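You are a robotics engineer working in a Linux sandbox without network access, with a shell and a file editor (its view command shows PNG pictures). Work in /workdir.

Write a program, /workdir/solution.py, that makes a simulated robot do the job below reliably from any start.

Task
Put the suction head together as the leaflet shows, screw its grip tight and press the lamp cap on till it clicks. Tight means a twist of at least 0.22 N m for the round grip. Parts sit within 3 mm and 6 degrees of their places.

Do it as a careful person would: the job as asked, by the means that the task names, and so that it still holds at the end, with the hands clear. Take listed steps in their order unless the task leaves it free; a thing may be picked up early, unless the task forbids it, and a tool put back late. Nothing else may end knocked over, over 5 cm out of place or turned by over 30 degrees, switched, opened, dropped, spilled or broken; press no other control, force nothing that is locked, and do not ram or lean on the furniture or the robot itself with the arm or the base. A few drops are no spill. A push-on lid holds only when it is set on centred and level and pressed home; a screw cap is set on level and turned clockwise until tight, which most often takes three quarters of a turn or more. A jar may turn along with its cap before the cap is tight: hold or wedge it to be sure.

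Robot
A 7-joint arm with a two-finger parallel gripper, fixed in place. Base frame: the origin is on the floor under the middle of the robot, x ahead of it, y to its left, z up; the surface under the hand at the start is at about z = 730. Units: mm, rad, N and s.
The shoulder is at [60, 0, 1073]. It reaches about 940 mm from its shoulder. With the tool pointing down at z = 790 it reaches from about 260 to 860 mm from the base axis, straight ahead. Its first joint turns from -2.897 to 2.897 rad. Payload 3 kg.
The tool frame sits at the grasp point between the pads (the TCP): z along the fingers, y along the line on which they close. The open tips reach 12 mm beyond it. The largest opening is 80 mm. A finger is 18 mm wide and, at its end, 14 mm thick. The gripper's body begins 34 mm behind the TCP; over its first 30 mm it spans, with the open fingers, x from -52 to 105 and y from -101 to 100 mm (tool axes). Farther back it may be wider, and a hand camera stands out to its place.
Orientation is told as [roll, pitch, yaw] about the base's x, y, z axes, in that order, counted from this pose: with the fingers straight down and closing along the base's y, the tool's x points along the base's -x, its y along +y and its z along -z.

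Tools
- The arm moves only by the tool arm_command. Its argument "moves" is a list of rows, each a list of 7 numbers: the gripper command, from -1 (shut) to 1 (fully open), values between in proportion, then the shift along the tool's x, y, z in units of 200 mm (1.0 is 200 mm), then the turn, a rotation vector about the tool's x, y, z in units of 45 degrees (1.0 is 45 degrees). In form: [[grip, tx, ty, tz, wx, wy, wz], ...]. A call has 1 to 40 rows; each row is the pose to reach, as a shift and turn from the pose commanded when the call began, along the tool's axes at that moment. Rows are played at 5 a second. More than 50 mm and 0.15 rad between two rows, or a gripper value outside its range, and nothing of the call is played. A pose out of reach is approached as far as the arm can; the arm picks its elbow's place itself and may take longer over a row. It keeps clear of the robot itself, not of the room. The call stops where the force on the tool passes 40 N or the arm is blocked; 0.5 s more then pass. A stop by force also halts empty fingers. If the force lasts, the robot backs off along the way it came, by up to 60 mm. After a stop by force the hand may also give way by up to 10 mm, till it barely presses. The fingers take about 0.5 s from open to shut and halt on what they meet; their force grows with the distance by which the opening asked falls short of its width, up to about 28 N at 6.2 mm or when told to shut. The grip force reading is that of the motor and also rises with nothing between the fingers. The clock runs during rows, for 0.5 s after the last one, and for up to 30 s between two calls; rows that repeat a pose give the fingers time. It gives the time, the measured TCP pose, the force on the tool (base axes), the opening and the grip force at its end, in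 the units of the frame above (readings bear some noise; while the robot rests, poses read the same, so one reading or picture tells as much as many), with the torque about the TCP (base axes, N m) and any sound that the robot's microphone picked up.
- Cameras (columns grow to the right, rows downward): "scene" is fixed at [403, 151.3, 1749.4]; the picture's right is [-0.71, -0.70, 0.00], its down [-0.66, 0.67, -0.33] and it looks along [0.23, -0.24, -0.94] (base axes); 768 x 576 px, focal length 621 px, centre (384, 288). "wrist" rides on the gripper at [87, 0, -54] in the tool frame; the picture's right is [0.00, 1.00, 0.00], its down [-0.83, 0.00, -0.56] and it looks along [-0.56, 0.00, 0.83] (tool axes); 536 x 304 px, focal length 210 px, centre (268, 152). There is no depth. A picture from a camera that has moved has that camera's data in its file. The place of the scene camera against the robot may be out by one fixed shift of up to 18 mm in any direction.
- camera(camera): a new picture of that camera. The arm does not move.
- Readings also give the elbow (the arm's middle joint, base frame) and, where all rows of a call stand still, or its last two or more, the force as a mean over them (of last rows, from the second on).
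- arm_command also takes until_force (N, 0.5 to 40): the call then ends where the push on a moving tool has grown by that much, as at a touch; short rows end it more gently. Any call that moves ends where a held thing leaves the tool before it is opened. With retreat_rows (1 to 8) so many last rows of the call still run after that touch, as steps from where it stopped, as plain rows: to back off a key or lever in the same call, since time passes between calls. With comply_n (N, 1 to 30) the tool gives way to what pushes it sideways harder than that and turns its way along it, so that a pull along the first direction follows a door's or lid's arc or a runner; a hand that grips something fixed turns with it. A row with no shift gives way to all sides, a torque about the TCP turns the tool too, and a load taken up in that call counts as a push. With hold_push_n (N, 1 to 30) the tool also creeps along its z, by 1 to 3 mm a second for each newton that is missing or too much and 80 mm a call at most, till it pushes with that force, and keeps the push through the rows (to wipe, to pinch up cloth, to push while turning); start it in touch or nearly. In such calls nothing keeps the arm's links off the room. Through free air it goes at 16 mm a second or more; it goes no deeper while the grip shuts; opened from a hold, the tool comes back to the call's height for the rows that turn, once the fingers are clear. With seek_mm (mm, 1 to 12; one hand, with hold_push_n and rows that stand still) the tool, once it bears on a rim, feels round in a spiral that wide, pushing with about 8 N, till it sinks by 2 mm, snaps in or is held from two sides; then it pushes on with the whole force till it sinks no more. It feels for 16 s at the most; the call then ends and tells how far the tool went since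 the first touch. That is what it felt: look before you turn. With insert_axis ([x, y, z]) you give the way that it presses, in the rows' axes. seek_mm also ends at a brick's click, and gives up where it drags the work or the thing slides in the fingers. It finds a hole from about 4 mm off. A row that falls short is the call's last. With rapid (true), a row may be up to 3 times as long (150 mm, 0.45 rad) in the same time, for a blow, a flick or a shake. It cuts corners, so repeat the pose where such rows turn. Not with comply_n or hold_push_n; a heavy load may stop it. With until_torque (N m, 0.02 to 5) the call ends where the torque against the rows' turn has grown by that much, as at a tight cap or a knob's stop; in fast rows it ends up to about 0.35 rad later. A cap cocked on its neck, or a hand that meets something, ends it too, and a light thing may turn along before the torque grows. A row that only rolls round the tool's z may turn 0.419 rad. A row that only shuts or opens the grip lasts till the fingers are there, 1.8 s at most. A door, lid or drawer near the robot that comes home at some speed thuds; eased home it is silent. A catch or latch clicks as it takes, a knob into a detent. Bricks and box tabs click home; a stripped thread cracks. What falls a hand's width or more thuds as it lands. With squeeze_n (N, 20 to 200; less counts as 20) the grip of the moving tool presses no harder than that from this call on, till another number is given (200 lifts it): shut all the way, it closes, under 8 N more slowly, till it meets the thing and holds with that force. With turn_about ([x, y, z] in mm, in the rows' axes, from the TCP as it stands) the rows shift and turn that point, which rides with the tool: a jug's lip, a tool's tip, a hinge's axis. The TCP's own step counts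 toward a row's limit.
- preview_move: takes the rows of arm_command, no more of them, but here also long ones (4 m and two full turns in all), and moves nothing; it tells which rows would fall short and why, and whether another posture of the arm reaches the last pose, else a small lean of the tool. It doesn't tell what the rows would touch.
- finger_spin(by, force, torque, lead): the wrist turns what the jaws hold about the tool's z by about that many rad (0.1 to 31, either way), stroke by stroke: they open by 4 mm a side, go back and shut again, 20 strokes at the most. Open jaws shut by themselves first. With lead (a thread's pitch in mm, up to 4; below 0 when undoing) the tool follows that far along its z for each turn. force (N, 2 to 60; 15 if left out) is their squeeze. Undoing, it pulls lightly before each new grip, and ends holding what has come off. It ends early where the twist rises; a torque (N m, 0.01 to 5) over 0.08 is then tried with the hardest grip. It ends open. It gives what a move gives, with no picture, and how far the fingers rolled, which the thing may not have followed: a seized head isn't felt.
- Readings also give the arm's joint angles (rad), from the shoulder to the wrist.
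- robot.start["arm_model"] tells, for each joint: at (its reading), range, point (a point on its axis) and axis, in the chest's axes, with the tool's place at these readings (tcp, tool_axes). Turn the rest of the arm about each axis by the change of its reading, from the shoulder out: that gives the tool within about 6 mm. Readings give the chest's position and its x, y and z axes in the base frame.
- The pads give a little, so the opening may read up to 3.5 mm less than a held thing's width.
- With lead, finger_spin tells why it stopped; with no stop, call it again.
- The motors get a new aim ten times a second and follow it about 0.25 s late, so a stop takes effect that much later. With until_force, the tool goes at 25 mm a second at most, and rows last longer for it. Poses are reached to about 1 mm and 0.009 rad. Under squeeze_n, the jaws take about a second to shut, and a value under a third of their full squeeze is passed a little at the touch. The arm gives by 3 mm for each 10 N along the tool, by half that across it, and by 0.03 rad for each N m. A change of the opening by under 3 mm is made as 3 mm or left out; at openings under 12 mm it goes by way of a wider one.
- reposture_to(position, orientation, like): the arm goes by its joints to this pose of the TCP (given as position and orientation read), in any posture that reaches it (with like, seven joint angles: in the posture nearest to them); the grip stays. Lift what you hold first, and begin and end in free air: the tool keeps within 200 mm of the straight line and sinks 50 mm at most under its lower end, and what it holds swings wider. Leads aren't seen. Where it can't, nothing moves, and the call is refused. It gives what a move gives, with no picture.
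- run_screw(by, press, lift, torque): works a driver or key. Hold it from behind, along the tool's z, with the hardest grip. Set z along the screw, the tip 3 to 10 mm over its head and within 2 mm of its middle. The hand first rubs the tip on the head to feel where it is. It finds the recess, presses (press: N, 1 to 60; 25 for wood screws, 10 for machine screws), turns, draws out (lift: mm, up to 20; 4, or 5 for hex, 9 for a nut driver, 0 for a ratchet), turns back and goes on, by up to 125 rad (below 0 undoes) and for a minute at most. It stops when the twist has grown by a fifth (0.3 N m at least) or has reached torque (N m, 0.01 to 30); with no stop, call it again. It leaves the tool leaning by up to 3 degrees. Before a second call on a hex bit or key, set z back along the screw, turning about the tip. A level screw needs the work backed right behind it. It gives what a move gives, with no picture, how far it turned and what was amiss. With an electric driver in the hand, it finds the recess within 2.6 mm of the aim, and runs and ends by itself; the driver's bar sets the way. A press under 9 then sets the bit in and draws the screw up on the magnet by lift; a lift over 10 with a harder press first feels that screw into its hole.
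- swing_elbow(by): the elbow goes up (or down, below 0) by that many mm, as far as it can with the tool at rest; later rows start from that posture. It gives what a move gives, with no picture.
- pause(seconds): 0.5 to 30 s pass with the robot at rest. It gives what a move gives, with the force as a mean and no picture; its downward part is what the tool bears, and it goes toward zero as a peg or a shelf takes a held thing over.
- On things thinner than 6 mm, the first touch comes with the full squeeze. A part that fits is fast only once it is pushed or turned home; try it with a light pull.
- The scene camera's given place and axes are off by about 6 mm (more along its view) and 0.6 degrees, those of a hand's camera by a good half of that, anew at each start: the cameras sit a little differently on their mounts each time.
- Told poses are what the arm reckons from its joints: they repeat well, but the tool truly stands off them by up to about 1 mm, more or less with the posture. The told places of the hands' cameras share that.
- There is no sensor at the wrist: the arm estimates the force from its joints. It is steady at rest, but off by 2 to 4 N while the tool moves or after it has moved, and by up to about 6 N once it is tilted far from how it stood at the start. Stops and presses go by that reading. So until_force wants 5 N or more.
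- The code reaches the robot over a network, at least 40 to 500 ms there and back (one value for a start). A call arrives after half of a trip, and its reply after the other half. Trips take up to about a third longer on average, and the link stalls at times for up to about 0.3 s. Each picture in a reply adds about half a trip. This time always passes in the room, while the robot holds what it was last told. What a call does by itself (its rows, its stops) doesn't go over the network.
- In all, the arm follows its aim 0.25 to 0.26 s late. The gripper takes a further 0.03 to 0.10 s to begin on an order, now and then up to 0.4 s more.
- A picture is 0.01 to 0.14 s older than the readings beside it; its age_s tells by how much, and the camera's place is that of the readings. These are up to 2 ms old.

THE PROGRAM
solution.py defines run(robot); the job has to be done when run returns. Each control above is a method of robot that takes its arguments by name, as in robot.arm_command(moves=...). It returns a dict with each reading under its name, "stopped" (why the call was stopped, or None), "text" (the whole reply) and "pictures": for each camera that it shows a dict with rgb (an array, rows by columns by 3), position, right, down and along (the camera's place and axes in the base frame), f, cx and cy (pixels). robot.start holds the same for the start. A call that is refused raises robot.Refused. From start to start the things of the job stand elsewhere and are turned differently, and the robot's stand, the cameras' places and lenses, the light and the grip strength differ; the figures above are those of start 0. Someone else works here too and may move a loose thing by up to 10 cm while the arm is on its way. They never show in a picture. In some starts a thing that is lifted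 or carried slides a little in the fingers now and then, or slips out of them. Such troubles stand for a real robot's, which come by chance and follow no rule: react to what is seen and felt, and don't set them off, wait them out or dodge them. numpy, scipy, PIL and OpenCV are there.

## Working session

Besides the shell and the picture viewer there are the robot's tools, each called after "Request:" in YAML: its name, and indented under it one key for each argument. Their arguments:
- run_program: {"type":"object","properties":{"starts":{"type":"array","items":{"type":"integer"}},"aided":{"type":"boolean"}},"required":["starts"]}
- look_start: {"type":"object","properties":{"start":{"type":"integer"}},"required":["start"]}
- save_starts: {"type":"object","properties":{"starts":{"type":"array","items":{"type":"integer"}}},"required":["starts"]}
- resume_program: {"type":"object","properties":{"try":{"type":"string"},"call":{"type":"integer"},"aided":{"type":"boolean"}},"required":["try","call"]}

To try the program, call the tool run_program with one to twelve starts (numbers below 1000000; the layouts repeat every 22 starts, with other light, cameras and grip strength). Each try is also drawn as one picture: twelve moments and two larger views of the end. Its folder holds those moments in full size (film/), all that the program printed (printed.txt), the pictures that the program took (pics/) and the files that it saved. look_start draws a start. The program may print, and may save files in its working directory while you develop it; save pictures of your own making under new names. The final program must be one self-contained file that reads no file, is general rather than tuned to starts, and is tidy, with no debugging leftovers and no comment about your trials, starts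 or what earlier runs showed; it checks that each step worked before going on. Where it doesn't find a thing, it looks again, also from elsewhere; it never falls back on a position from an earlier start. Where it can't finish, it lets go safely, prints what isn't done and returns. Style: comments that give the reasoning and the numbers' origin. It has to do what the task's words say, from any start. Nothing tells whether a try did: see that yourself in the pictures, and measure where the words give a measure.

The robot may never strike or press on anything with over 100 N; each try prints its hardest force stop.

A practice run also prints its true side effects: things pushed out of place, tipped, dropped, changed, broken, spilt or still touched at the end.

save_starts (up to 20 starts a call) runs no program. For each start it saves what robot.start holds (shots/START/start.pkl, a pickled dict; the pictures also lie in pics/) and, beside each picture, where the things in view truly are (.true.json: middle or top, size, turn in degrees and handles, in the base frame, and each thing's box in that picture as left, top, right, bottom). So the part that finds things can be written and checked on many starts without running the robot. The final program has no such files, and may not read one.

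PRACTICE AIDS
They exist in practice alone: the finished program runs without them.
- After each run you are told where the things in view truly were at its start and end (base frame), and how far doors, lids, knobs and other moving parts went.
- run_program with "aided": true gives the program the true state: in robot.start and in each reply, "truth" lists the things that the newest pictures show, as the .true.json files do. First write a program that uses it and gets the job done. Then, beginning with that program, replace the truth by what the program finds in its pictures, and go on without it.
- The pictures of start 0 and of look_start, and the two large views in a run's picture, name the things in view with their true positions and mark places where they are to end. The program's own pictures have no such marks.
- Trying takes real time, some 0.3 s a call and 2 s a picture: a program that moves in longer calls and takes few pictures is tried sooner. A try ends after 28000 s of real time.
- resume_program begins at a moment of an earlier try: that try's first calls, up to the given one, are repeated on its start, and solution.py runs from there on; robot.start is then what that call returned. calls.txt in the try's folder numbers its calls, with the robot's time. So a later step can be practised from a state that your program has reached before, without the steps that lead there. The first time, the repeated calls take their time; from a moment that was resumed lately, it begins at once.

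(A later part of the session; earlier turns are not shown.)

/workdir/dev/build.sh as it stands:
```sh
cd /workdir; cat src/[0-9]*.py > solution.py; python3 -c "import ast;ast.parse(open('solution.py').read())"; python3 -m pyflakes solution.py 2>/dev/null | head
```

```bash
cd /workdir; cat src/40_fit.py src/50_find.py src/95_dev.py
```

```text
# ----------------------------------------------------------------------------------------------
# Pictures, and the exact fit of a shape to their edges
# ----------------------------------------------------------------------------------------------

class View:
    """A picture with its camera's pose, whose axes point right, down and along the view."""

    def __init__(self, picture, frame, hand=None, gain=1.0):
        self.frame = frame
        self.focal = picture['f']
        self.centre = np.array([picture['cx'], picture['cy']]) - 0.5
        self.image = cv2.GaussianBlur((picture['rgb'] * gain).astype(np.float32), (0, 0), 0.7)
        self.size = np.array(self.image.shape[1::-1])
        self.hand = hand                        # the fingers, which show in the hand camera

    def colours(self):
        return colour_scores(self.image)

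    @property
    def eye(self):
        return self.frame[:3, 3]

    def project(self, points):
        local = (points - self.eye) @ self.frame[:3, :3]
        return self.centre + self.focal * local[..., :2] / np.maximum(local[..., 2:], 1.0)

    def rays(self, pixels):
        flat = (pixels - self.centre) / self.focal
        return np.concatenate([flat, np.ones_like(flat[..., :1])], -1) @ self.frame[:3, :3].T

    def shows(self, pixels, border=0):
        return ((pixels >= border) & (pixels <= self.size - 1 - border)).all(-1)

    def sample(self, pixels):
        if not len(pixels):
            return np.zeros(pixels.shape[:2] + (3,))
        pixels = pixels.astype(np.float32)
        return cv2.remap(self.image, pixels[..., 0], pixels[..., 1], cv2.INTER_CUBIC,
                         borderMode=cv2.BORDER_REPLICATE)

    def sees(self, points, things):
        """Which points are in the picture, and neither behind a thing nor behind the fingers."""
        seen = self.shows(self.project(points), 3)
        seen[seen] = ~hidden(self.eye, points[seen], [*things, self.hand] if self.hand else things)
        return seen

    def shows_well(self, thing, others):
        corners = apply(thing.frame, thing.shape.corners)
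        return norm(thing.middle - self.eye) < 330 and self.sees(corners, others).mean() > 0.75


class EdgeMatch:
    """The edges of a thing in one view, each matched to the nearest clear edge of the picture."""

    def __init__(self, view, thing, others, search):
        depth = max(norm(thing.middle - view.eye), 60)
        gap = max(2.5 * depth / view.focal, thing.shape.reach / 40)
        points, tangents = thing.shape.edges(apply(inverse(thing.frame), view.eye), gap)
        points, tangents = apply(thing.frame, points), tangents @ thing.frame[:3, :3].T
        pixels = view.project(points)
        along = view.project(points + 0.1 * tangents) - pixels
        keep = view.sees(points, others) & (norm(along, axis=1) > 0.02 * view.focal / depth)
        self.points, pixels, along = points[keep], pixels[keep], unit(along[keep])
        across = along[:, ::-1] * [1, -1]
        # How far an edge moves across itself in the picture for each mm that its point moves.
        local = (self.points - view.eye) @ view.frame[:3, :3]
        inward = -(across * local[:, :2]).sum(1, keepdims=True) / local[:, 2:]
        self.slope = np.hstack([across, inward]) * view.focal / local[:, 2:] @ view.frame[:3, :3].T
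        # The change of colour over one pixel, in quarter-pixel steps across each edge.
        steps = np.arange(-search - 0.75, search + 0.76, 0.25)
        line = pixels[:, None] + steps[:, None] * across[:, None]
        colours = sum(view.sample(line + k * along[:, None]) for k in (-1, 0, 1)) / 3
        change, steps = norm(colours[:, 4:] - colours[:, :-4], axis=2), steps[3:-3]
        left, here, right = change[:, :-2], change[:, 1:-1], change[:, 2:]
        peaks = here * ((here >= left) & (here > right))
        pick = np.arange(len(pixels)), (np.sqrt(peaks) * np.exp(-(steps / search) ** 2)).argmax(1)
        bend = np.minimum(left[pick] - 2 * here[pick] + right[pick], -1e-6)
        between = np.clip((left[pick] - right[pick]) / bend / 2, -0.5, 0.5)
        self.offset, self.strength, self.profile = steps[pick[1]] + 0.25 * between, peaks[pick], here

    def weights(self, scale):
        """Faint edges (grain gives up to 3 grey levels a pixel) and far ones count for little."""
        return np.clip((self.strength - 2.5) / 5, 0, 1) / (1 + (self.offset / scale) ** 2) ** 2

    def rows(self, pivot):
        """The offsets' change with a shift of the thing and with its turn about the pivot."""
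        return np.hstack([self.slope, np.cross(self.points - pivot, self.slope)])


def nudged(frame, steps, pivot):
    """The frame after a shift and a turn about the pivot (six numbers), or after each of many."""
    turns = rotation(steps[..., 3:])
    out = np.tile(np.eye(4), steps.shape[:-1] + (1, 1))
    out[..., :3, :3] = turns @ frame[:3, :3]
    out[..., :3, 3] = pivot + turns @ (frame[:3, 3] - pivot) + steps[..., :3]
    return out


def best_of(score, spread, rounds, count):
    """Random search for six numbers round zero, narrowing on the best eighth of each round."""
    centre = np.zeros(6)
    for _ in range(rounds):
        tries = centre + spread * RANDOM.normal(size=(count, 6)) * (np.arange(count) > 0)[:, None]
        best = tries[np.argsort(-score(tries))[:count // 8]]
        centre, spread = best.mean(0), 0.3 * spread + 0.7 * best.std(0)
    return centre


def fit_edges(thing, views, others, slack, axes=np.eye(3), pivot=None, wide=0):
    """Moves a thing onto its edges in the views.

    slack: how far it may plausibly be from where it is now, as three shifts (mm) along the
    axes and three turns (degrees) about them, through the pivot. Zero holds it fast.
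    wide: first search so many pixels for the pose that has most edges, not the nearest ones.
    """
    pivot = thing.middle if pivot is None else pivot
    basis = np.kron(np.eye(2), axes) * np.r_[slack[:3], rad(slack[3:])]
    moved, amount = thing, np.zeros(6)
    for search in [wide, wide] * bool(wide) + [2.5, 2, 1.5, 1.5]:
        matches = [EdgeMatch(view, moved, others, search) for view in views]
        rows = np.vstack([m.rows(pivot + (basis @ amount)[:3]) for m in matches]) @ basis
        if search == wide:
            profiles = np.sqrt(np.minimum(np.vstack([m.profile for m in matches]), 20))

            def score(tries):
                at = (4 * (tries @ rows.T + search) + 0.5).clip(0, 8 * search).astype(int)
                return profiles[np.arange(len(rows)), at].sum(1) - ((amount + tries) ** 2).sum(1)

            amount = amount + best_of(score, 1.0, rounds=7, count=400)
        else:
            offsets = np.concatenate([m.offset for m in matches])
            weighted = rows.T * np.concatenate([m.weights(0.7 * search) for m in matches])
            amount = amount + np.linalg.solve(weighted @ rows + np.eye(6), weighted @ offsets - amount)
        moved = thing.at(nudged(thing.frame, basis @ amount, pivot))
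    return moved


def edge_support(thing, views, others):
    """For each edge point that should show, from 0 to 1: whether the pictures have it there."""
    return np.concatenate([EdgeMatch(view, thing, others, 1.5).weights(1.2) for view in views])


def agreement(thing, views, others):
    """The share of its edges that the pictures have: 0.55 to 0.9 when right, about 0.2 by chance."""
    support = edge_support(thing, views, others)
    return support.sum() / (len(support) + 3)


# ----------------------------------------------------------------------------------------------
# Finding things: a pose is good where the shape's skin falls on its own colours in every view.
# ----------------------------------------------------------------------------------------------

def silhouette(view, thing, rim):
    mask = np.zeros(view.size[::-1], np.uint8)
    for solid in thing.shape.solids:
        corners = view.project(apply(thing.frame, solid.corners()))
        outline = cv2.convexHull(corners.clip(-2e4, 2e4).round().astype(np.int32))
        cv2.fillConvexPoly(mask, outline, 1)
        cv2.polylines(mask, [outline], True, 1, rim)
    return mask > 0


class Evidence:
    """The colours of some views, without what the fingers and the known things explain."""

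    def __init__(self, views, known):
        self.views, self.known = views, []
        self.maps = [view.colours.copy() for view in views]
        for view, scores in zip(views, self.maps):
            # The floor and the walls are grey too, so greys count only over the table.
            table = (scores[[COLOUR['board'], COLOUR['table']]].max(0) > 0).astype(np.uint8)
            table = cv2.findNonZero(cv2.erode(table, np.ones((7, 7))))
            if table is not None:
                scores[GREYS] *= cv2.fillConvexPoly(np.zeros_like(scores[0]), cv2.convexHull(table), 1)
            scores[:, silhouette(view, view.hand, 7)] = 0
        for thing in known:
            self.explain(thing)

    def explain(self, thing):
        """Blanks a thing out; in front of a grey one, other colours still tell of something else."""
        self.known.append(thing)
        plain = thing.kind != 'leaflet' and all(COLOUR[c] < GREYS.stop for c in thing.shape.colours)
        for view, scores in zip(self.views, self.maps):
            mask = silhouette(view, thing, 3)
            scores[:, mask] = np.maximum(scores[:, mask], 0) * plain
            scores[GREYS, mask] = 0

    def score(self, shape, frames, coarse=1):
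        """For each frame: the skin's pixels on its colours less those off them, and all its pixels."""
        points, normals, areas, colours = shape.skin(coarse * max(3, round(shape.reach / 8)))
        points, frames = (points - shape.middle).astype(np.float32), frames @ pose(shape.middle)
        total, seen = np.zeros(len(frames)), np.zeros(len(frames))
        for view, scores in zip(self.views, self.maps):
            local = (inverse(view.frame) @ frames).astype(np.float32)
            near = view.shows(view.project(frames[:, :3, 3]), -view.focal * shape.reach / 100)
            near &= norm(local[:, :3, 3], axis=1) < 650     # farther off, a cell is under 6 pixels wide
            turns, shifts = local[near, :3, :3], local[near, :3, 3]
            x, y, depth = (turns[:, k] @ points.T + shifts[:, k:k + 1] for k in range(3))
            eyes = -np.einsum('nij,ni->nj', turns, shifts)
            facing = (eyes @ normals.T - (normals * points).sum(1)) / norm(eyes, axis=1, keepdims=True)
            column, row = ((view.focal * v / np.maximum(depth, 1) + c + 0.5).astype(int)
                           for v, c in zip((x, y), view.centre))
            inside = (column > 0) & (column < view.size[0]) & (row > 0) & (row < view.size[1])
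            pixels = inside * np.maximum(facing, 0) * areas * (view.focal / np.maximum(depth, 60)) ** 2
            votes = pixels * scores[colours, row * inside, column * inside]
            total[near] += votes.sum(1)
            seen[near] += np.abs(votes).sum(1)
        return total, seen

    def settle(self, thing, spread, rounds=4, count=60):
        """Random search round a pose; spread: three shifts (mm) and three turns (degrees)."""
        step = best_of(lambda steps: self.score(thing.shape, nudged(thing.frame, steps, thing.middle))[0],
                       np.r_[spread[:3], rad(spread[3:])], rounds, count)
        return thing.at(nudged(thing.frame, step, thing.middle))

    def rays_on(self, colour, count):
        """Eyes and directions of rays through unexplained pixels of a colour, picked at random."""
        eyes, rays = [], []
        for view, scores in zip(self.views, self.maps):
            patches = cv2.erode((scores[colour] > 0.3).astype(np.uint8), np.ones((3, 3)))
            pixels = np.argwhere(patches)[:, ::-1].astype(float)
            eyes.append(np.tile(view.eye, (len(pixels), 1)))
            rays.append(view.rays(pixels))
        eyes, rays = np.vstack(eyes), np.vstack(rays)
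        downward = np.flatnonzero(rays[:, 2] < -0.3)
        pick = RANDOM.choice(downward, count) if len(downward) else downward
        return eyes[pick], rays[pick]


class Bench:
    """The board with its fixtures, and the table under it."""

    def __init__(self, frame):
        self.frame = frame
        self.fixtures = [Thing(shape, frame @ place, kind) for kind, (shape, place) in FIXTURES.items()]

    def add_leaflet(self, views):
        shape, place = LEAFLET
        slides = [self.frame @ pose([u, 0, 0]) for u in range(-200, 300, 4)]
        totals = Evidence(views, []).score(shape, np.array(slides) @ place)[0]
        slide = slides[totals.argmax()]
        self.fixtures += [Thing(shape, slide @ place, 'leaflet'),
                          Thing(LEAFLET_FOOT[0], slide @ LEAFLET_FOOT[1], 'foot')]

    def local(self, points):
        return apply(inverse(self.frame), points)

    def beyond_board(self, points):
        return (np.abs(self.local(points)[..., :2] - BOARD_MIDDLE) - BOARD_HALF).max(-1)

    def floor(self, points):
        return self.frame[2, 3] + np.where(self.beyond_board(points) > 0, TABLE_Z - BOARD_Z, 0)

    def within(self, points):
        flat = self.local(points)[..., :2]
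        return ((flat > WORK_LOW) & (flat < WORK_HIGH)).all(-1)

    def resting(self, thing):
        """The thing laid flat on the side that is most nearly down, on the board or the table."""
        turn = thing.frame[:3, :3]
        up = thing.shape.resting_up(turn[2])
        flat = thing.at(nudged(thing.frame, np.r_[0, 0, 0, swing(turn @ up, UP)], thing.middle))
        return flat.at(shifted(flat.frame, (self.floor(flat.middle) - flat.bottom) * UP))


def guesses(kind, side, evidence, bench, count=6000):
    """Poses at rest on one side, each putting a point of the skin on a pixel of its colour."""
    shape, key = SHAPES[kind], COLOUR[KIT[kind][1]]
    points, normals, _, colours = shape.skin(3.0)
    points, normals = points[colours == key] @ side.T, normals[colours == key] @ side.T
    eyes, rays = evidence.rays_on(key, count)
    spins = rotation(RANDOM.uniform(0, 2 * np.pi, (count, 1)) * UP)[:len(eyes)]
    tries = RANDOM.integers(len(points), size=(len(eyes), 4))       # take one that faces the eye
    facing = -np.einsum('nij,nkj,ni->nk', spins, normals[tries], rays)
    offsets = np.einsum('nij,nj->ni', spins, points[tries[np.arange(len(eyes)), facing.argmax(1)]])
    frames = np.tile(np.eye(4), (len(eyes), 1, 1))
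    frames[:, :3, :3] = spins @ side
    floor, lift = BOARD_Z, -(shape.corners @ side[2]).min()
    for _ in range(2):
        reach = (floor + lift + offsets[:, 2] - eyes[:, 2]) / rays[:, 2]
        frames[:, :3, 3] = eyes + reach[:, None] * rays - offsets
        floor = bench.floor((frames @ [*shape.middle, 1])[:, :3])
    return frames[bench.within(frames[:, :3, 3])]


def rough_places(kind, evidence, bench, near, radius, hints):
    """The few best places by colour for each side that may be down, best first, with their scores."""
    shape = SHAPES[kind]
    found = [Thing(shape, frame, kind) for frame in hints]
    for side in [np.eye(3), about(1, np.pi / 2), about(0, np.pi)] + [about(0, np.pi / 2)] * (not shape.round):
        frames = guesses(kind, side, evidence, bench)
        middles = (frames @ [*shape.middle, 1])[:, :3]
        close = np.flatnonzero(norm(middles[:, :2] - near[:2], axis=1) < radius)
        close = close[np.argsort(-evidence.score(shape, frames[close], coarse=3)[0])[:500]]
        frames, middles = frames[close], middles[close]
        totals = evidence.score(shape, frames)[0]
        for _ in range(3 if shape.round else 6):
            if np.any(totals > -np.inf):
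                best = totals.argmax()
                found.append(evidence.settle(Thing(shape, frames[best], kind), (3, 3, 0.3, 0, 0, 8)))
                axes = [2] if shape.round else [0, 1]
                alike = (np.abs((frames * frames[best])[:, :3, axes].sum(1)) > 0.9).all(1)
                totals[alike & (norm(middles - middles[best], axis=1) < 15)] = -np.inf
    totals, seen = evidence.score(shape, np.reshape([thing.frame for thing in found], (-1, 4, 4)))
    return [(totals[n], found[n]) for n in np.argsort(-totals) if totals[n] > 0.3 * seen[n] > 0]


def pin_down(roughs, evidence, bench):
    """The exact pose of a part from rough ones: either end first, flat or leaning on something.

    Edges that are there count for a pose and missing ones against it; colours count a little.
    Parts are set out upright and flat, so any other pose has to fit better to be believed.
    """
    def rated(thing, slack):
        thing = fit_edges(thing, evidence.views, evidence.known, slack, wide=5)
        value = ((edge_support(thing, evidence.views, evidence.known) - 0.3).sum()
                 + evidence.score(thing.shape, thing.frame[None])[0][0] / 25)
        return value + 0.1 * abs(value) * (lean(thing.frame) < rad(45)), thing

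    ways = [bench.resting(rough) for rough in roughs]
    ways += [way.at(nudged(way.frame, np.r_[0, 0, 0, np.pi * way.frame[:3, 0]], way.middle))
             for way in ways if way.frame[2, 2] < -0.5]
    ways += [way.at(nudged(way.frame, np.r_[0, 0, 0, np.pi * UP], way.middle)) for way in ways
             if not way.shape.round or abs(way.frame[2, 2]) < 0.5]
    ways = sorted((rated(way, (2, 2, 0.5, 0, 0, 4)) for way in ways), key=lambda way: -way[0])
    for _, way in ways[:2]:
        way = evidence.settle(way, (3, 3, 3, 10, 10, 3))
        for _ in range(2):
            value, way = rated(way, (2, 2, 2, 8, 8, 3))
        if angle_between(way.frame[:3, 2], bench.resting(way).frame[:3, 2]) > rad(4):
            ways.append((value - 0.15 * abs(value), way))
    return max(ways, key=lambda way: way[0])[1]


def find(kind, evidence, bench, near=np.zeros(2), radius=np.inf, hints=(), least=0.35):
    """The best place for a part of that kind among what is unexplained, or None."""
    places = rough_places(kind, evidence, bench, near, radius, hints)
    for _ in range(3):
        if not places:
            break
        total, first = places[0]
        here = [item for item in places if norm((item[1].middle - first.middle)[:2]) < first.shape.reach]
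        places = [item for item in places if not any(item is other for other in here)]
        sides = {tuple(np.round(thing.frame[2, :3] if not thing.shape.round else thing.frame[2, 2:3])): thing
                 for score, thing in here[::-1] if score > 0.6 * total}
        thing = pin_down(sides.values(), evidence, bench)
        dbg('  find', kind, thing, total, agreement(thing, evidence.views, evidence.known))
        if agreement(thing, evidence.views, evidence.known) > least:
            return thing
    return None


def find_board(picture):
    """The board's pose in the scene camera's picture, good to 30 mm, or None."""
    axes = np.stack([picture['right'], picture['down'], picture['along']], 1)
    view = View(picture, pose(picture['position'], axes))
    xs, ys = np.meshgrid(np.arange(-200, 1200, 4.0), np.arange(-1000, 1200, 4.0))
    pixels = view.project(np.stack([xs, ys, 0 * xs + BOARD_Z], -1))
    teal = (colour_scores(view.sample(pixels))[COLOUR['board']] > -0.2) & view.shows(pixels)
    teal = cv2.morphologyEx(teal.astype(np.uint8), cv2.MORPH_OPEN, np.ones((5, 5)))
    _, labels, stats, _ = cv2.connectedComponentsWithStats(teal)
    teal = (teal > 0) & (stats[labels, cv2.CC_STAT_AREA] > 300)     # the arm may cut it in pieces
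    if not teal.any():
        return None
    middle, size, angle = cv2.minAreaRect(np.stack([xs[teal], ys[teal]], 1).astype(np.float32))
    turn = about(2, rad(angle + 90 * (size[0] < size[1])))
    if turn[:2, 1] @ middle < 0:                # its y axis points away from the robot
        turn = turn @ about(2, np.pi)
    dbg('board', middle, size, angle)
    whole = np.abs(np.sort(size)[::-1] - 2 * BOARD_HALF).max() < 100
    return pose([*middle, BOARD_Z], turn) @ pose([*-BOARD_MIDDLE, 0]) if whole else None


def white_balance(image):
    """The gains that bring the board in this picture to BOARD_RGB."""
    return BOARD_RGB / np.median(image[colour_scores(image)[COLOUR['board']] > -0.5], 0)


def calibrate(chassis, views):
    """Finds the chassis and the hand camera's pose in the tool frame together, from several sides."""
    # Each view by itself sees the chassis shifted by the mount's error, which turns with the hand.
    rough = Evidence(views, []).settle(chassis, (15, 15, 0, 0, 0, 1), rounds=6, count=80)
    alone = [fit_edges(rough, [view], [], (6, 6, 4, 0, 0, 1), wide=14).frame for view in views]
    rows = np.vstack([np.hstack([np.eye(3), -view.frame[:3, :3]]) for view in views])
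    seen = np.concatenate([frame[:3, 3] for frame in alone]) - np.tile([0, 0, BOARD_Z], len(views))
    step = np.linalg.solve(rows.T @ rows + np.diag([0, 0, 10, 0.01, 0.01, 0.01]), rows.T @ seen)
    chassis.frame = pose(step[:3] + BOARD_Z * UP, alone[0][:3, :3])
    mount = inverse(views[0].hand.frame) @ views[0].frame @ pose(step[3:])
    firmness = np.diag(np.r_[[1e-3] * 3, 1e9, 1e9, 1, [1e-2] * 3, [1e3] * 3])   # the chassis is level
    for search in (3, 3, 2, 2, 1.5, 1.5):
        normal, right = firmness.copy(), np.zeros(12)
        for view in views:
            view.frame = view.hand.frame @ mount
            match = EdgeMatch(view, chassis, [], search)
            own = -match.rows(view.eye) @ np.kron(np.eye(2), view.frame[:3, :3])
            rows = np.hstack([match.rows(chassis.middle), own])
            weighted = rows.T * match.weights(0.7 * search)
            normal, right = normal + weighted @ rows, right + weighted @ match.offset
        step = np.linalg.solve(normal, right)
        chassis.frame = nudged(chassis.frame, step[:6], chassis.middle)
        mount = mount @ pose(step[6:9], rotation(step[9:]))
    for view in views:
        view.frame = view.hand.frame @ mount
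    return mount


import time, traceback, os, pickle
_D = dict(job=None, t0=time.time(), n=0, views=[], snaps={})
def _fmt(a):
    if isinstance(a, Thing):
        return f'{a.kind}@{np.round(a.middle, 1).tolist()}/{np.degrees(lean(a.frame)):.0f}'
    if isinstance(a, np.ndarray) and a.shape == (4, 4):
        return f'{np.round(a[:3, 3], 2).tolist()}r{np.round(np.degrees(rotvec(level(a) if 0 else a)), 1).tolist()}'
    if isinstance(a, (np.ndarray, list, tuple)):
        try: return str(np.round(np.array(a, float), 2).tolist()).replace(' ', '')
        except Exception: return str(a)
    if isinstance(a, (float, np.floating)): return f'{a:.2f}'
    return str(a)
def dbg(*a):
    j = _D['job']
    with open('log.txt' if j else '/tmp/log.txt', 'a') as f:
        f.write(f"{j.arm.reply['t'] if j else 0:.0f} " + ' '.join(_fmt(x).replace(', ', ',') for x in a) + '\n')
def dbg_change(a, b, tool):
    A, B = inverse(tool) @ a.frame, inverse(tool) @ b.frame
    return _fmt((B - A)[:3, 3]) + 'r' + _fmt(np.degrees(rotvec(B @ inverse(A))).round(1))
def dbg_text(r):
    skip = ('t:', 'position', 'orientation', 'force', 'ft_torque', 'grip_width', 'grasp_force', 'joint', 'elbow', 'chest')
    return ' | '.join(l for l in r['text'].split('\n') if not l.startswith(skip))
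def dbg_record(picture):
    j = _D['job']
    pack = lambda ts: [(t.kind, t.frame.copy()) for t in ts]
    _D['views'].append(dict(t=j.arm.reply['t'], tool=j.arm.pose.copy(), width=j.arm.width, mount=j.mount, gain=j.gain, things=pack(j.things()), held=pack(j.carried()), key=picture['position']))
class _Counter:
    def __init__(s, robot): s._r, s.n = robot, 0
    def __getattr__(s, k):
        a = getattr(s._r, k)
        if k in ('start', 'Refused'): return a
        def call(**kw):
            s.n += 1
            return a(**kw)
        return call
def dbg_snapshot(j):
    pack = lambda ts: [(t.kind, t.frame.copy()) for t in ts]
    n = j.arm.robot.n + _D.get('n0', 0)
    dbg('  call', n)
    _D['snaps'][n] = dict(mount=j.mount, gain=j.gain, bench=j.bench.frame, fixtures=pack(j.bench.fixtures), chassis=j.chassis.frame.copy(), loose=pack(j.loose),
        built={STEPS.index(s): t.frame.copy() for s, t in j.built.items()}, held=pack([j.held] if j.held else []), aim=j.arm.aim.copy(), opening=j.arm.opening, reply={k: v for k, v in j.arm.reply.items() if k not in ('pictures', 'truth')}, last=j.last_left)
def dbg_restore(j, s):
    shapes = dict({n: v[0] for n, v in FIXTURES.items()}, leaflet=LEAFLET[0], foot=LEAFLET_FOOT[0], **SHAPES)
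    un = lambda l: [Thing(shapes[k], f, k) for k, f in l]
    j.mount, j.gain, j.bench, j.chassis = s['mount'], s['gain'], Bench(s['bench']), Thing(SHAPES['chassis'], s['chassis'], 'chassis')
    j.bench.fixtures, j.loose, j.held, j.last_left = un(s['fixtures']), un(s['loose']), (un(s['held']) + [None])[0], s['last']
    j.built = {STEPS[n]: Thing(SHAPES[STEPS[n].kind], f, STEPS[n].kind) for n, f in s['built'].items()}
    j.arm.aim, j.arm.opening = s['aim'], s['opening']
def dbg_twist(j):
    if not TWIST: return
    arm = j.arm; arm.set_jaws(0); arm.set_jaws(0); start = arm.pose.copy(); z0 = arm.reply['ft_torque'][2]
    for k in range(8):
        arm.move(arm.aim @ pose(turn=about(2, 0.01)))
        dbg('   twist', rotvec(inverse(start) @ arm.pose)[2] * 1000, arm.reply['ft_torque'][2] - z0)
        if abs(arm.reply['ft_torque'][2] - z0) > .3: break
TWIST = True; ONLY = None; RESUME = None
def dbg_start(job):
    _D['job'] = job
    job.arm.robot = _Counter(job.arm.robot)
    if ONLY: STEPS[:] = [s for s in STEPS if s.kind in ONLY]
    if RESUME:
        _D['n0'] = RESUME[0]; dbg_restore(job, RESUME[1]); job.set_up = lambda: None
def dbg_views(tag, views, things, others):
    for v in views:
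        if not things or not _D['job']: continue
        im = cv2.resize(np.clip(v.image * 1.4, 0, 255).astype(np.uint8)[..., ::-1], None, fx=2, fy=2, interpolation=cv2.INTER_CUBIC)
        for t in things:
            m = EdgeMatch(v, t, [o for o in others if o is not t and norm(o.middle - t.middle) > 3], 1.5)
            for u, w in zip(v.project(m.points), m.weights(1.2)):
                cv2.circle(im, (int((u[0] + .5) * 2), int((u[1] + .5) * 2)), 1, (0, 255, 255) if w > .3 else (0, 0, 255), -1)
        im = np.ascontiguousarray(im[::-1, ::-1]); _D['n'] += 1
        name = f"o{_D['n']:03d}_{tag}_{things[-1].kind}"
        cv2.putText(im, f"{name} t={_D['job'].arm.reply['t']:.0f}", (300, 590), 0, .8, (255, 255, 0), 2)
        cv2.imwrite(name + '.jpg', im, [1, 88])
_run = run
def run(robot):
    if RESUME and 'position' not in robot.start: robot.start.update(RESUME[1]['reply'])
    try:
        _run(robot)
    except Exception:
        dbg('CRASH', traceback.format_exc()); print(traceback.format_exc()[-100:])
    pickle.dump(_D['snaps'], open('snaps.pkl', 'wb'))
    pickle.dump(_D['views'], open('views.pkl', 'wb'))
    dbg('END real', time.time() - _D['t0'])
```

```bash
cd /workdir; sh dev/build.sh; wc solution.py
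```

```text
 1760 10606 88106 solution.py
```

Request:
run_program:
  starts: [4,5,1,3,6,8,15,21]

```text
start 4: the program ran to its end; ended at 624 s after 421 calls; force stops 0; side effects: vac end1 is still touched; picture: runs/012_start4/film.png
truly, at the start (base frame, mm): dust cup middle [421.0, 395.0, 759.0], turned 68.0 degrees; filter cartridge middle [345.0, 666.0, 765.0], turned -31.0 degrees; motor mount middle [290.0, 643.0, 752.0], turned -45.0 degrees; fan motor middle [371.0, 718.0, 766.0], turned 79.0 degrees; impeller middle [318.0, 544.0, 744.0], turned 20.0 degrees; battery cell middle [503.0, 261.0, 763.0], turned -53.0 degrees; battery cell middle [725.0, 190.0, 770.0], turned -22.0 degrees; battery cell middle [714.0, 249.0, 770.0], turned -45.0 degrees; battery cell middle [704.0, 107.0, 770.0], turned -71.0 degrees; battery cell middle [814.0, 134.0, 770.0], turned -93.0 degrees; contact bar middle [593.0, 206.0, 744.0], turned -16.0 degrees; end panel middle [447.0, 687.0, 780.0], turned -45.0 degrees; end panel middle [489.0, 645.0, 780.0], turned -45.0 degrees; head cover middle [634.0, 528.0, 775.0], turned -30.0 degrees; round grip middle [781.0, 415.0, 764.0], turned 120.0 degrees; lamp cap middle [653.0, 247.0, 744.0], turned -2.0 degrees
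truly, at the end (base frame, mm): dust cup middle [498.0, 480.0, 773.0], turned 93.0 degrees; filter cartridge middle [498.0, 480.0, 783.0], turned -86.0 degrees; motor mount middle [531.0, 446.0, 766.0], turned 32.0 degrees; fan motor middle [531.0, 447.0, 784.0], turned -20.0 degrees; impeller middle [531.0, 447.0, 800.0], turned 60.0 degrees; battery cell middle [565.0, 412.0, 784.0], turned 23.0 degrees; battery cell middle [595.0, 382.0, 784.0], turned 74.0 degrees; battery cell middle [579.0, 397.0, 784.0], turned -149.0 degrees; battery cell middle [610.0, 367.0, 784.0], turned 21.0 degrees; battery cell middle [624.0, 353.0, 784.0], turned 4.0 degrees; contact bar middle [595.0, 382.0, 817.0], turned 135.0 degrees; end panel middle [447.0, 687.0, 780.0], turned -45.0 degrees; end panel middle [484.0, 509.0, 902.0], turned -45.0 degrees; head cover middle [634.0, 528.0, 775.0], turned -30.0 degrees; round grip middle [782.0, 415.0, 764.0], turned 120.0 degrees; lamp cap middle [653.0, 248.0, 744.0], turned -2.0 degrees
lace to set the {self.held.kind} down')
<run_path>.Trouble: there is no place to set the panel down

start 5: the program ran to its end; ended at 897 s after 625 calls; force stops 0; side effects: none; picture: runs/012_start5/film.png
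truly, at the start (base frame, mm): dust cup middle [335.0, 448.0, 759.0], turned 145.0 degrees; filter cartridge middle [358.0, 680.0, 765.0], turned 8.0 degrees; motor mount middle [223.0, 594.0, 752.0], turned -44.0 degrees; fan motor middle [297.0, 802.0, 766.0], turned 97.0 degrees; impeller middle [176.0, 726.0, 744.0], turned 82.0 degrees; battery cell middle [727.0, 235.0, 770.0], turned -61.0 degrees; battery cell middle [412.0, 376.0, 770.0], turned -165.0 degrees; battery cell middle [537.0, 330.0, 770.0], turned -134.0 degrees; battery cell middle [623.0, 316.0, 770.0], turned 135.0 degrees; battery cell middle [813.0, 157.0, 763.0], turned -49.0 degrees; contact bar middle [589.0, 257.0, 744.0], turned -33.0 degrees; end panel middle [376.0, 758.0, 780.0], turned -45.0 degrees; end panel middle [419.0, 716.0, 780.0], turned -45.0 degrees; head cover middle [590.0, 562.0, 775.0], turned -45.0 degrees; round grip middle [744.0, 437.0, 764.0], turned 118.0 degrees; lamp cap middle [661.0, 281.0, 744.0], turned 79.0 degrees
truly, at the end (base frame, mm): end panel middle [571.0, 404.0, 790.0], turned -46.0 degrees; end panel middle [404.0, 571.0, 790.0], turned -44.0 degrees; head cover middle [488.0, 488.0, 799.0], turned -45.0 degrees; round grip middle [479.0, 497.0, 856.0], turned 124.0 degrees; lamp cap middle [541.0, 435.0, 837.0], turned 95.0 degrees; suction head chassis middle [488.0, 488.0, 793.0], turned -45.0 degrees; suction head kit board middle [502.0, 502.0, 742.0], turned -45.0 degrees; suction head leaflet middle [752.0, 643.0, 863.0], turned -45.0 degrees

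start 1: the program ran to its end; ended at 215 s after 141 calls; force stops 0; side effects: none; picture: runs/012_start1/film.png
truly, at the start (base frame, mm): dust cup middle [512.0, 264.0, 759.0], turned -64.0 degrees; filter cartridge middle [670.0, 331.0, 765.0], turned -10.0 degrees; motor mount middle [519.0, 127.0, 752.0], turned -29.0 degrees; fan motor middle [861.0, 249.0, 745.0], turned 89.0 degrees; impeller middle [597.0, 201.0, 744.0], turned -59.0 degrees; battery cell middle [414.0, -317.0, 763.0], turned -71.0 degrees; battery cell middle [548.0, -337.0, 770.0], turned -95.0 degrees; battery cell middle [527.0, -26.0, 770.0], turned 164.0 degrees; battery cell middle [625.0, -336.0, 770.0], turned 162.0 degrees; battery cell middle [526.0, -466.0, 763.0], turned 98.0 degrees; contact bar middle [531.0, -238.0, 744.0], turned -164.0 degrees; end panel middle [752.0, 270.0, 780.0], turned -90.0 degrees; end panel middle [752.0, 210.0, 780.0], turned -90.0 degrees; head cover middle [765.0, -20.0, 775.0], turned -90.0 degrees; round grip middle [759.0, -179.0, 764.0], turned 18.0 degrees; lamp cap middle [582.0, -320.0, 744.0], turned 140.0 degrees
truly, at the end (base frame, mm): dust cup middle [640.0, 87.0, 773.0], turned -61.0 degrees; filter cartridge middle [670.0, 331.0, 765.0], turned -10.0 degrees; motor mount middle [640.0, 41.0, 766.0], turned 2.0 degrees; fan motor middle [861.0, 249.0, 745.0], turned 89.0 degrees; battery cell middle [414.0, -317.0, 763.0], turned -71.0 degrees; battery cell middle [548.0, -337.0, 770.0], turned -95.0 degrees; battery cell middle [527.0, -26.0, 770.0], turned 164.0 degrees; battery cell middle [625.0, -336.0, 770.0], turned 162.0 degrees; battery cell middle [526.0, -466.0, 763.0], turned 98.0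 degrees; contact bar middle [531.0, -238.0, 744.0], turned -164.0 degrees; end panel middle [752.0, 270.0, 780.0], turned -90.0 degrees; end panel middle [752.0, 210.0, 780.0], turned -90.0 degrees; head cover middle [765.0, -20.0, 775.0], turned -90.0 degrees; round grip middle [759.0, -179.0, 764.0], turned 18.0 degrees; lamp cap middle [582.0, -320.0, 744.0], turned 140.0 degrees; suction head leaflet middle [947.0, -9.0, 863.0], turned -91.0 degrees
raise Trouble(f'the {step.kind} cannot be reached')
<run_path>.Trouble: the motor cannot be reached

start 3: the program ran to its end; ended at 1210 s after 749 calls; force stops 0; side effects: vac cover is still touched; picture: runs/012_start3/film.png
truly, at the start (base frame, mm): dust cup middle [521.0, 239.0, 759.0], turned 149.0 degrees; filter cartridge middle [769.0, 388.0, 765.0], turned -13.0 degrees; motor mount middle [610.0, 446.0, 752.0], turned 176.0 degrees; fan motor middle [683.0, 394.0, 766.0], turned 151.0 degrees; impeller middle [581.0, 358.0, 744.0], turned 12.0 degrees; battery cell middle [467.0, -77.0, 739.0], turned -85.0 degrees; battery cell middle [543.0, -142.0, 770.0], turned 105.0 degrees; battery cell middle [531.0, -247.0, 770.0], turned 100.0 degrees; battery cell middle [586.0, -262.0, 770.0], turned -180.0 degrees; battery cell middle [616.0, -393.0, 763.0], turned -156.0 degrees; contact bar middle [545.0, -185.0, 744.0], turned 175.0 degrees; end panel middle [752.0, 320.0, 780.0], turned -90.0 degrees; end panel middle [752.0, 260.0, 780.0], turned -90.0 degrees; head cover middle [768.0, 102.0, 775.0], turned -99.0 degrees; round grip middle [765.0, -198.0, 764.0], turned 43.0 degrees; lamp cap middle [626.0, -125.0, 744.0], turned -2.0 degrees
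truly, at the end (base frame, mm): battery cell middle [656.0, -63.0, 784.0], turned 122.0 degrees; contact bar middle [753.0, -24.0, 744.0], turned -80.0 degrees; end panel middle [655.0, -89.0, 790.0], turned -91.0 degrees; end panel middle [661.0, 150.0, 791.0], turned -91.0 degrees; head cover middle [641.0, 55.0, 887.0], turned -89.0 degrees; round grip middle [765.0, -198.0, 764.0], turned 43.0 degrees; lamp cap middle [626.0, -125.0, 744.0], turned -2.0 degrees; suction head chassis middle [658.0, 29.0, 793.0], turned -91.0 degrees; suction head kit board middle [660.0, 50.0, 742.0], turned -90.0 degrees; suction head leaflet middle [948.0, -20.0, 863.0], turned -91.0 degrees
t
    raise Trouble(f'the {step.kind} does not go in')
<run_path>.Trouble: the cover does not go in

start 6: the program ran to its end; ended at 901 s after 516 calls; force stops 0; side effects: none; picture: runs/012_start6/film.png
truly, at the start (base frame, mm): dust cup middle [506.0, 20.0, 759.0], turned -171.0 degrees; filter cartridge middle [739.0, 306.0, 765.0], turned -85.0 degrees; motor mount middle [488.0, 156.0, 749.0], turned 43.0 degrees; fan motor middle [647.0, 162.0, 766.0], turned -125.0 degrees; impeller middle [516.0, 253.0, 744.0], turned -166.0 degrees; battery cell middle [589.0, -329.0, 770.0], turned -117.0 degrees; battery cell middle [516.0, -405.0, 770.0], turned -36.0 degrees; battery cell middle [528.0, -58.0, 770.0], turned 72.0 degrees; battery cell middle [458.0, -300.0, 739.0], turned 89.0 degrees; battery cell middle [660.0, -432.0, 770.0], turned -90.0 degrees; contact bar middle [518.0, -243.0, 744.0], turned -54.0 degrees; end panel middle [752.0, 220.0, 780.0], turned -90.0 degrees; end panel middle [752.0, 160.0, 780.0], turned -90.0 degrees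; head cover middle [765.0, -70.0, 775.0], turned -90.0 degrees; round grip middle [744.0, -248.0, 764.0], turned -45.0 degrees; lamp cap middle [597.0, -234.0, 744.0], turned 92.0 degrees
truly, at the end (base frame, mm): dust cup middle [641.0, 37.0, 773.0], turned -170.0 degrees; filter cartridge middle [641.0, 38.0, 783.0], turned -97.0 degrees; motor mount middle [640.0, -8.0, 766.0], turned 111.0 degrees; fan motor middle [641.0, -8.0, 784.0], turned -83.0 degrees; impeller middle [640.0, -8.0, 800.0], turned -129.0 degrees; battery cell middle [640.0, -58.0, 784.0], turned -28.0 degrees; battery cell middle [640.0, -78.0, 784.0], turned -120.0 degrees; battery cell middle [641.0, -121.0, 784.0], turned 55.0 degrees; battery cell middle [543.0, 208.0, 747.0], turned 120.0 degrees; battery cell middle [640.0, -100.0, 784.0], turned 4.0 degrees; contact bar middle [518.0, -243.0, 744.0], turned -54.0 degrees; end panel middle [752.0, 220.0, 780.0], turned -90.0 degrees; end panel middle [752.0, 160.0, 780.0], turned -90.0 degrees; head cover middle [765.0, -70.0, 775.0], turned -90.0 degrees; round grip middle [744.0, -248.0, 764.0], turned -45.0 degrees; lamp cap middle [597.0, -234.0, 744.0], turned 92.0 degrees
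le "solution.py", line 200, in go
    raise Trouble(stopped)
<run_path>.Trouble: the arm fell short

start 8: the program ran to its end; ended at 698 s after 530 calls; force stops 1, the hardest at 40 N; side effects: vac end1 is still touched; picture: runs/012_start8/film.png
truly, at the start (base frame, mm): dust cup middle [587.0, 223.0, 759.0], turned 39.0 degrees; filter cartridge middle [731.0, 354.0, 765.0], turned -95.0 degrees; motor mount middle [563.0, 365.0, 752.0], turned 114.0 degrees; fan motor middle [783.0, 336.0, 766.0], turned 40.0 degrees; impeller middle [493.0, 242.0, 742.0], turned 1.0 degrees; battery cell middle [551.0, -354.0, 770.0], turned 149.0 degrees; battery cell middle [512.0, -211.0, 770.0], turned 125.0 degrees; battery cell middle [557.0, -276.0, 770.0], turned 175.0 degrees; battery cell middle [597.0, -271.0, 770.0], turned 46.0 degrees; battery cell middle [588.0, -479.0, 763.0], turned 107.0 degrees; contact bar middle [507.0, 4.0, 744.0], turned 73.0 degrees; end panel middle [752.0, 270.0, 780.0], turned -90.0 degrees; end panel middle [752.0, 210.0, 780.0], turned -90.0 degrees; head cover middle [765.0, -20.0, 775.0], turned -90.0 degrees; round grip middle [794.0, -229.0, 764.0], turned -88.0 degrees; lamp cap middle [520.0, -293.0, 744.0], turned 90.0 degrees
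truly, at the end (base frame, mm): dust cup middle [641.0, 87.0, 773.0], turned 31.0 degrees; filter cartridge middle [641.0, 88.0, 783.0], turned -98.0 degrees; motor mount middle [640.0, 40.0, 766.0], turned 127.0 degrees; fan motor middle [641.0, 40.0, 784.0], turned -41.0 degrees; impeller middle [641.0, 39.0, 800.0], turned 82.0 degrees; battery cell middle [640.0, -50.0, 784.0], turned -112.0 degrees; battery cell middle [640.0, -92.0, 784.0], turned -51.0 degrees; battery cell middle [641.0, -29.0, 784.0], turned 87.0 degrees; battery cell middle [640.0, -8.0, 784.0], turned 134.0 degrees; battery cell middle [640.0, -71.0, 784.0], turned -151.0 degrees; contact bar middle [641.0, -50.0, 817.0], turned 90.0 degrees; end panel middle [752.0, 270.0, 780.0], turned -90.0 degrees; end panel middle [650.0, 116.0, 899.0], turned -90.0 degrees; head cover middle [765.0, -20.0, 775.0], turned -90.0 degrees; round grip middle [794.0, -229.0, 764.0], turned -88.0 degrees; lamp cap middle [520.0, -293.0, 744.0], turned 90.0 degrees
lace to set the {self.held.kind} down')
<run_path>.Trouble: there is no place to set the panel down

start 15: the program ran to its end; ended at 877 s after 614 calls; force stops 0; side effects: none; picture: runs/012_start15/film.png
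truly, at the start (base frame, mm): dust cup middle [486.0, 67.0, 756.0], turned 105.0 degrees; filter cartridge middle [757.0, 338.0, 765.0], turned 83.0 degrees; motor mount middle [549.0, 311.0, 752.0], turned -101.0 degrees; fan motor middle [628.0, 283.0, 766.0], turned -48.0 degrees; impeller middle [493.0, 231.0, 743.0], turned 44.0 degrees; battery cell middle [578.0, -336.0, 770.0], turned -96.0 degrees; battery cell middle [510.0, -364.0, 770.0], turned 144.0 degrees; battery cell middle [467.0, -215.0, 739.0], turned -89.0 degrees; battery cell middle [550.0, -208.0, 770.0], turned 6.0 degrees; battery cell middle [636.0, -382.0, 770.0], turned -39.0 degrees; contact bar middle [595.0, -240.0, 744.0], turned -90.0 degrees; end panel middle [752.0, 270.0, 780.0], turned -90.0 degrees; end panel middle [752.0, 210.0, 780.0], turned -90.0 degrees; head cover middle [765.0, -20.0, 775.0], turned -90.0 degrees; round grip middle [724.0, -228.0, 764.0], turned 51.0 degrees; lamp cap middle [556.0, -260.0, 744.0], turned -64.0 degrees
truly, at the end (base frame, mm): end panel middle [640.0, -118.0, 790.0], turned -90.0 degrees; end panel middle [641.0, 118.0, 790.0], turned -90.0 degrees; head cover middle [639.0, -1.0, 799.0], turned -90.0 degrees; round grip middle [640.0, 13.0, 856.0], turned 51.0 degrees; lamp cap middle [639.0, -76.0, 837.0], turned -37.0 degrees; suction head chassis middle [640.0, 0.0, 793.0], turned -90.0 degrees; suction head kit board middle [660.0, 0.0, 742.0], turned -90.0 degrees; suction head leaflet middle [941.0, -74.0, 863.0], turned -93.0 degrees

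start 21: the program ran to its end; ended at 922 s after 657 calls; force stops 0; side effects: none; picture: runs/012_start21/film.png
truly, at the start (base frame, mm): dust cup middle [614.0, 288.0, 759.0], turned -134.0 degrees; filter cartridge middle [755.0, 314.0, 765.0], turned -132.0 degrees; motor mount middle [583.0, 354.0, 752.0], turned -93.0 degrees; fan motor middle [698.0, 355.0, 766.0], turned -72.0 degrees; impeller middle [520.0, 330.0, 744.0], turned -129.0 degrees; battery cell middle [528.0, -347.0, 770.0], turned -149.0 degrees; battery cell middle [553.0, -65.0, 770.0], turned -42.0 degrees; battery cell middle [459.0, 0.0, 739.0], turned -88.0 degrees; battery cell middle [588.0, -276.0, 770.0], turned 128.0 degrees; battery cell middle [666.0, -489.0, 763.0], turned 95.0 degrees; contact bar middle [526.0, -190.0, 744.0], turned 112.0 degrees; end panel middle [752.0, 270.0, 780.0], turned -90.0 degrees; end panel middle [752.0, 210.0, 780.0], turned -90.0 degrees; head cover middle [765.0, -20.0, 775.0], turned -90.0 degrees; round grip middle [745.0, -220.0, 764.0], turned -90.0 degrees; lamp cap middle [481.0, -269.0, 738.0], turned -94.0 degrees
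truly, at the end (base frame, mm): end panel middle [640.0, -118.0, 790.0], turned -90.0 degrees; end panel middle [640.0, 118.0, 790.0], turned -90.0 degrees; head cover middle [640.0, 0.0, 799.0], turned -90.0 degrees; round grip middle [640.0, 13.0, 856.0], turned -86.0 degrees; lamp cap middle [640.0, -75.0, 837.0], turned -80.0 degrees; suction head chassis middle [640.0, 0.0, 793.0], turned -90.0 degrees; suction head kit board middle [660.0, 0.0, 742.0], turned -90.0 degrees; suction head leaflet middle [940.0, -69.0, 863.0], turned -91.0 degrees
```

```bash
cd /workdir; for s in 4 8 1 6 3; do echo "=== $s"; grep -n -E "TROUBLE|CRASH|put down|SLID" runs/012_start$s/log.txt | cut -c1-260 | head -20; done; for s in 5 15 21; do echo "=== $s";  grep -E "TROUBLE|spin|twist|SLID|put down|END" runs/012_start$s/log.txt | cut -c1-260; done
```

```text
=== 4
193:526   SLID
211:615 TROUBLE the panel does not go in | 
214:618 TROUBLE there is no place to set the panel down | 
217:620 TROUBLE there is no place to set the panel down | mean force: [-1.89,0.38,-0.58]
220:622 TROUBLE there is no place to set the panel down | mean force: [-1.9,0.37,-0.59]
223:624 TROUBLE there is no place to set the panel down | mean force: [-1.87,0.39,-0.6]
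224:624 CRASH Traceback (most recent call last):
=== 8
100:248 TROUBLE stopped in row 5: the held thing left the tool; the commanded pose is now the measured one | stops so far: 1,the hardest at 40 N | stopped in row 5: the held thing left the tool; the commanded pose is now the measured one
169:454 TROUBLE stopped in row 7: the held thing left the tool; the commanded pose is now the measured one | stops so far: 1,the hardest at 40 N | stopped in row 7: the held thing left the tool; the commanded pose is now the measured one
183:507  put down cell@[538.2,259.6,771.7]/0 yaw 60.00 tilt 45.00
192:541   SLID
223:607   SLID
241:690 TROUBLE the panel does not go in | stops so far: 1,the hardest at 40 N
244:692 TROUBLE there is no place to set the panel down | stops so far: 1,the hardest at 40 N
247:694 TROUBLE there is no place to set the panel down | mean force: [-1.84,-1.33,-1.86] | stops so far: 1,the hardest at 40 N
250:696 TROUBLE there is no place to set the panel down | mean force: [-1.85,-1.32,-1.91] | stops so far: 1,the hardest at 40 N
253:698 TROUBLE there is no place to set the panel down | mean force: [-1.92,-1.29,-1.95] | stops so far: 1,the hardest at 40 N
254:698 CRASH Traceback (most recent call last):
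=== 1
52:141 TROUBLE the motor cannot be reached | 
56:161 TROUBLE the motor cannot be reached | 
61:179 TROUBLE the motor cannot be reached | 
65:197 TROUBLE the motor cannot be reached | 
69:215 TROUBLE the motor cannot be reached | 
70:215 CRASH Traceback (most recent call last):
=== 6
28:115   SLID
105:385 TROUBLE stopped in row 4: the held thing left the tool; the commanded pose is now the measured one | stopped in row 4: the held thing left the tool; the commanded pose is now the measured one
159:587 TROUBLE the cell cannot be reached | mean force: [-0.81,-2.49,-0.57]
167:629  put down cell@[540.2,211.2,771.1]/5 yaw 60.00 tilt 47.50
192:725  put down cell@[540.2,211.2,746.8]/90 yaw 30.00 tilt 0.00
198:779 TROUBLE the arm fell short | out of reach,approached as far as the arm can: row 3 (row 3: joint 6 at its end (1 is at the shoulder); short by 1.0 mm and 0.14 rad)
205:810 TROUBLE the arm fell short | out of reach,approached as far as the arm can: row 3 (row 3: joint 6 at its end (1 is at the shoulder); short by 2.0 mm and 0.122 rad)
212:840 TROUBLE the arm fell short | out of reach,approached as far as the arm can: row 3 (row 3: joint 6 at its end (1 is at the shoulder); short by 2.0 mm and 0.14 rad)
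219:871 TROUBLE the arm fell short | out of reach,approached as far as the arm can: row 3 (row 3: joint 6 at its end (1 is at the shoulder); short by 1.0 mm and 0.14 rad)
226:901 TROUBLE the arm fell short | out of reach,approached as far as the arm can: row 3 (row 3: joint 6 at its end (1 is at the shoulder); short by 2.0 mm and 0.14 rad)
227:901 CRASH Traceback (most recent call last):
=== 3
165:460  put down cell@[539.0,309.4,770.5]/0 yaw 60.00 tilt 45.00
172:499   SLID
182:529 TROUBLE the cell is not in its place | 
186:544 TROUBLE the cell cannot be reached | mean force: [-0.47,-1.8,2.03]
194:597   SLID
197:600   SLID
264:798 TROUBLE the cover does not sit in the jaws as it should | 
268:800  put down cover@[541.6,-210.5,775.6]/0 yaw -60.00 tilt 0.00
283:867   SLID
290:896   SLID
296:926 TROUBLE the cover does not go in | 
299:928  put down cover@[541.6,-210.5,776.9]/1 yaw -60.00 tilt 20.00
301:947 TROUBLE the arm fell short | mean force: [-0.15,-1.77,1.41]
317:1009   SLID
324:1044   SLID
330:1074 TROUBLE the cover does not go in | 
334:1077  put down cover@[541.6,-210.5,777.6]/1 yaw -60.00 tilt 25.00
349:1156   SLID
356:1188   SLID
362:1210 TROUBLE the cover does not go in | 
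=== 5
150  put down motor@[232.9,597.5,765.7]/0 yaw 90.00 tilt 30.00
184  put down motor@[232.9,597.5,765.8]/0 yaw 90.00 tilt 7.50
396   SLID
422 TROUBLE the arm fell short | 
424  put down cell@[232.9,597.5,771.0]/1 yaw 90.00 tilt 5.00
807   spin mean force: [-1.32,0.93,-0.04] | fingers rolled: 18.675 | strokes: 7 [-0.08,-0.15,0.12] sunk 0.32
852   spin mean force: [-1.35,0.77,0.32] | fingers rolled: 6.772 | strokes: 5 | stopped: the twist at the wrist rose to the torque asked for [0.05,-0.26,-0.04] sunk 1.22
855    twist 0.00 0.59
897 END real 1250.62
=== 15
423  put down cell@[538.3,259.0,746.8]/90 yaw 30.00 tilt 0.00
462 TROUBLE the arm fell short | out of reach,approached as far as the arm can: row 3 (row 3: joint 6 at its end (1 is at the shoulder); short by 1.0 mm and 0.105 rad)
493   SLID
493  put down cell@[538.3,259.0,770.6]/1 yaw 60.00 tilt 45.00
786   spin mean force: [-0.59,-1.5,-0.34] | fingers rolled: 18.151 | strokes: 7 [0.16,0.03,-0.04] sunk 2.78
832   spin mean force: [-0.02,-2.44,-1.0] | fingers rolled: 8.203 | strokes: 5 | stopped: the twist at the wrist rose to the torque asked for [0.31,0.0,-0.14] sunk 3.08
835    twist 0.00 0.53
877 END real 1212.74
=== 21
409  put down cell@[540.0,260.1,770.4]/5 yaw 60.00 tilt 47.50
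704   spin mean force: [-0.27,0.35,0.19] | fingers rolled: 18.151 | strokes: 7 [-0.14,-0.05,-0.02] sunk 3.79
752   spin mean force: [-1.17,0.27,0.41] | fingers rolled: 7.47 | strokes: 5 | stopped: the twist at the wrist rose to the torque asked for [0.15,-0.01,-0.06] sunk 5.49
755    twist 0.00 0.03
756    twist 6.00 0.05
757    twist 15.00 0.08
758    twist 22.00 0.29
759    twist 36.00 0.27
760    twist 41.00 0.43
843 TROUBLE the arm fell short | 
845  put down cap@[540.0,260.1,743.6]/0 yaw 60.00 tilt 22.50
876   SLID
876  put down cap@[540.0,260.1,745.1]/12 yaw 60.00 tilt 47.50
922 END real 1307.59
```

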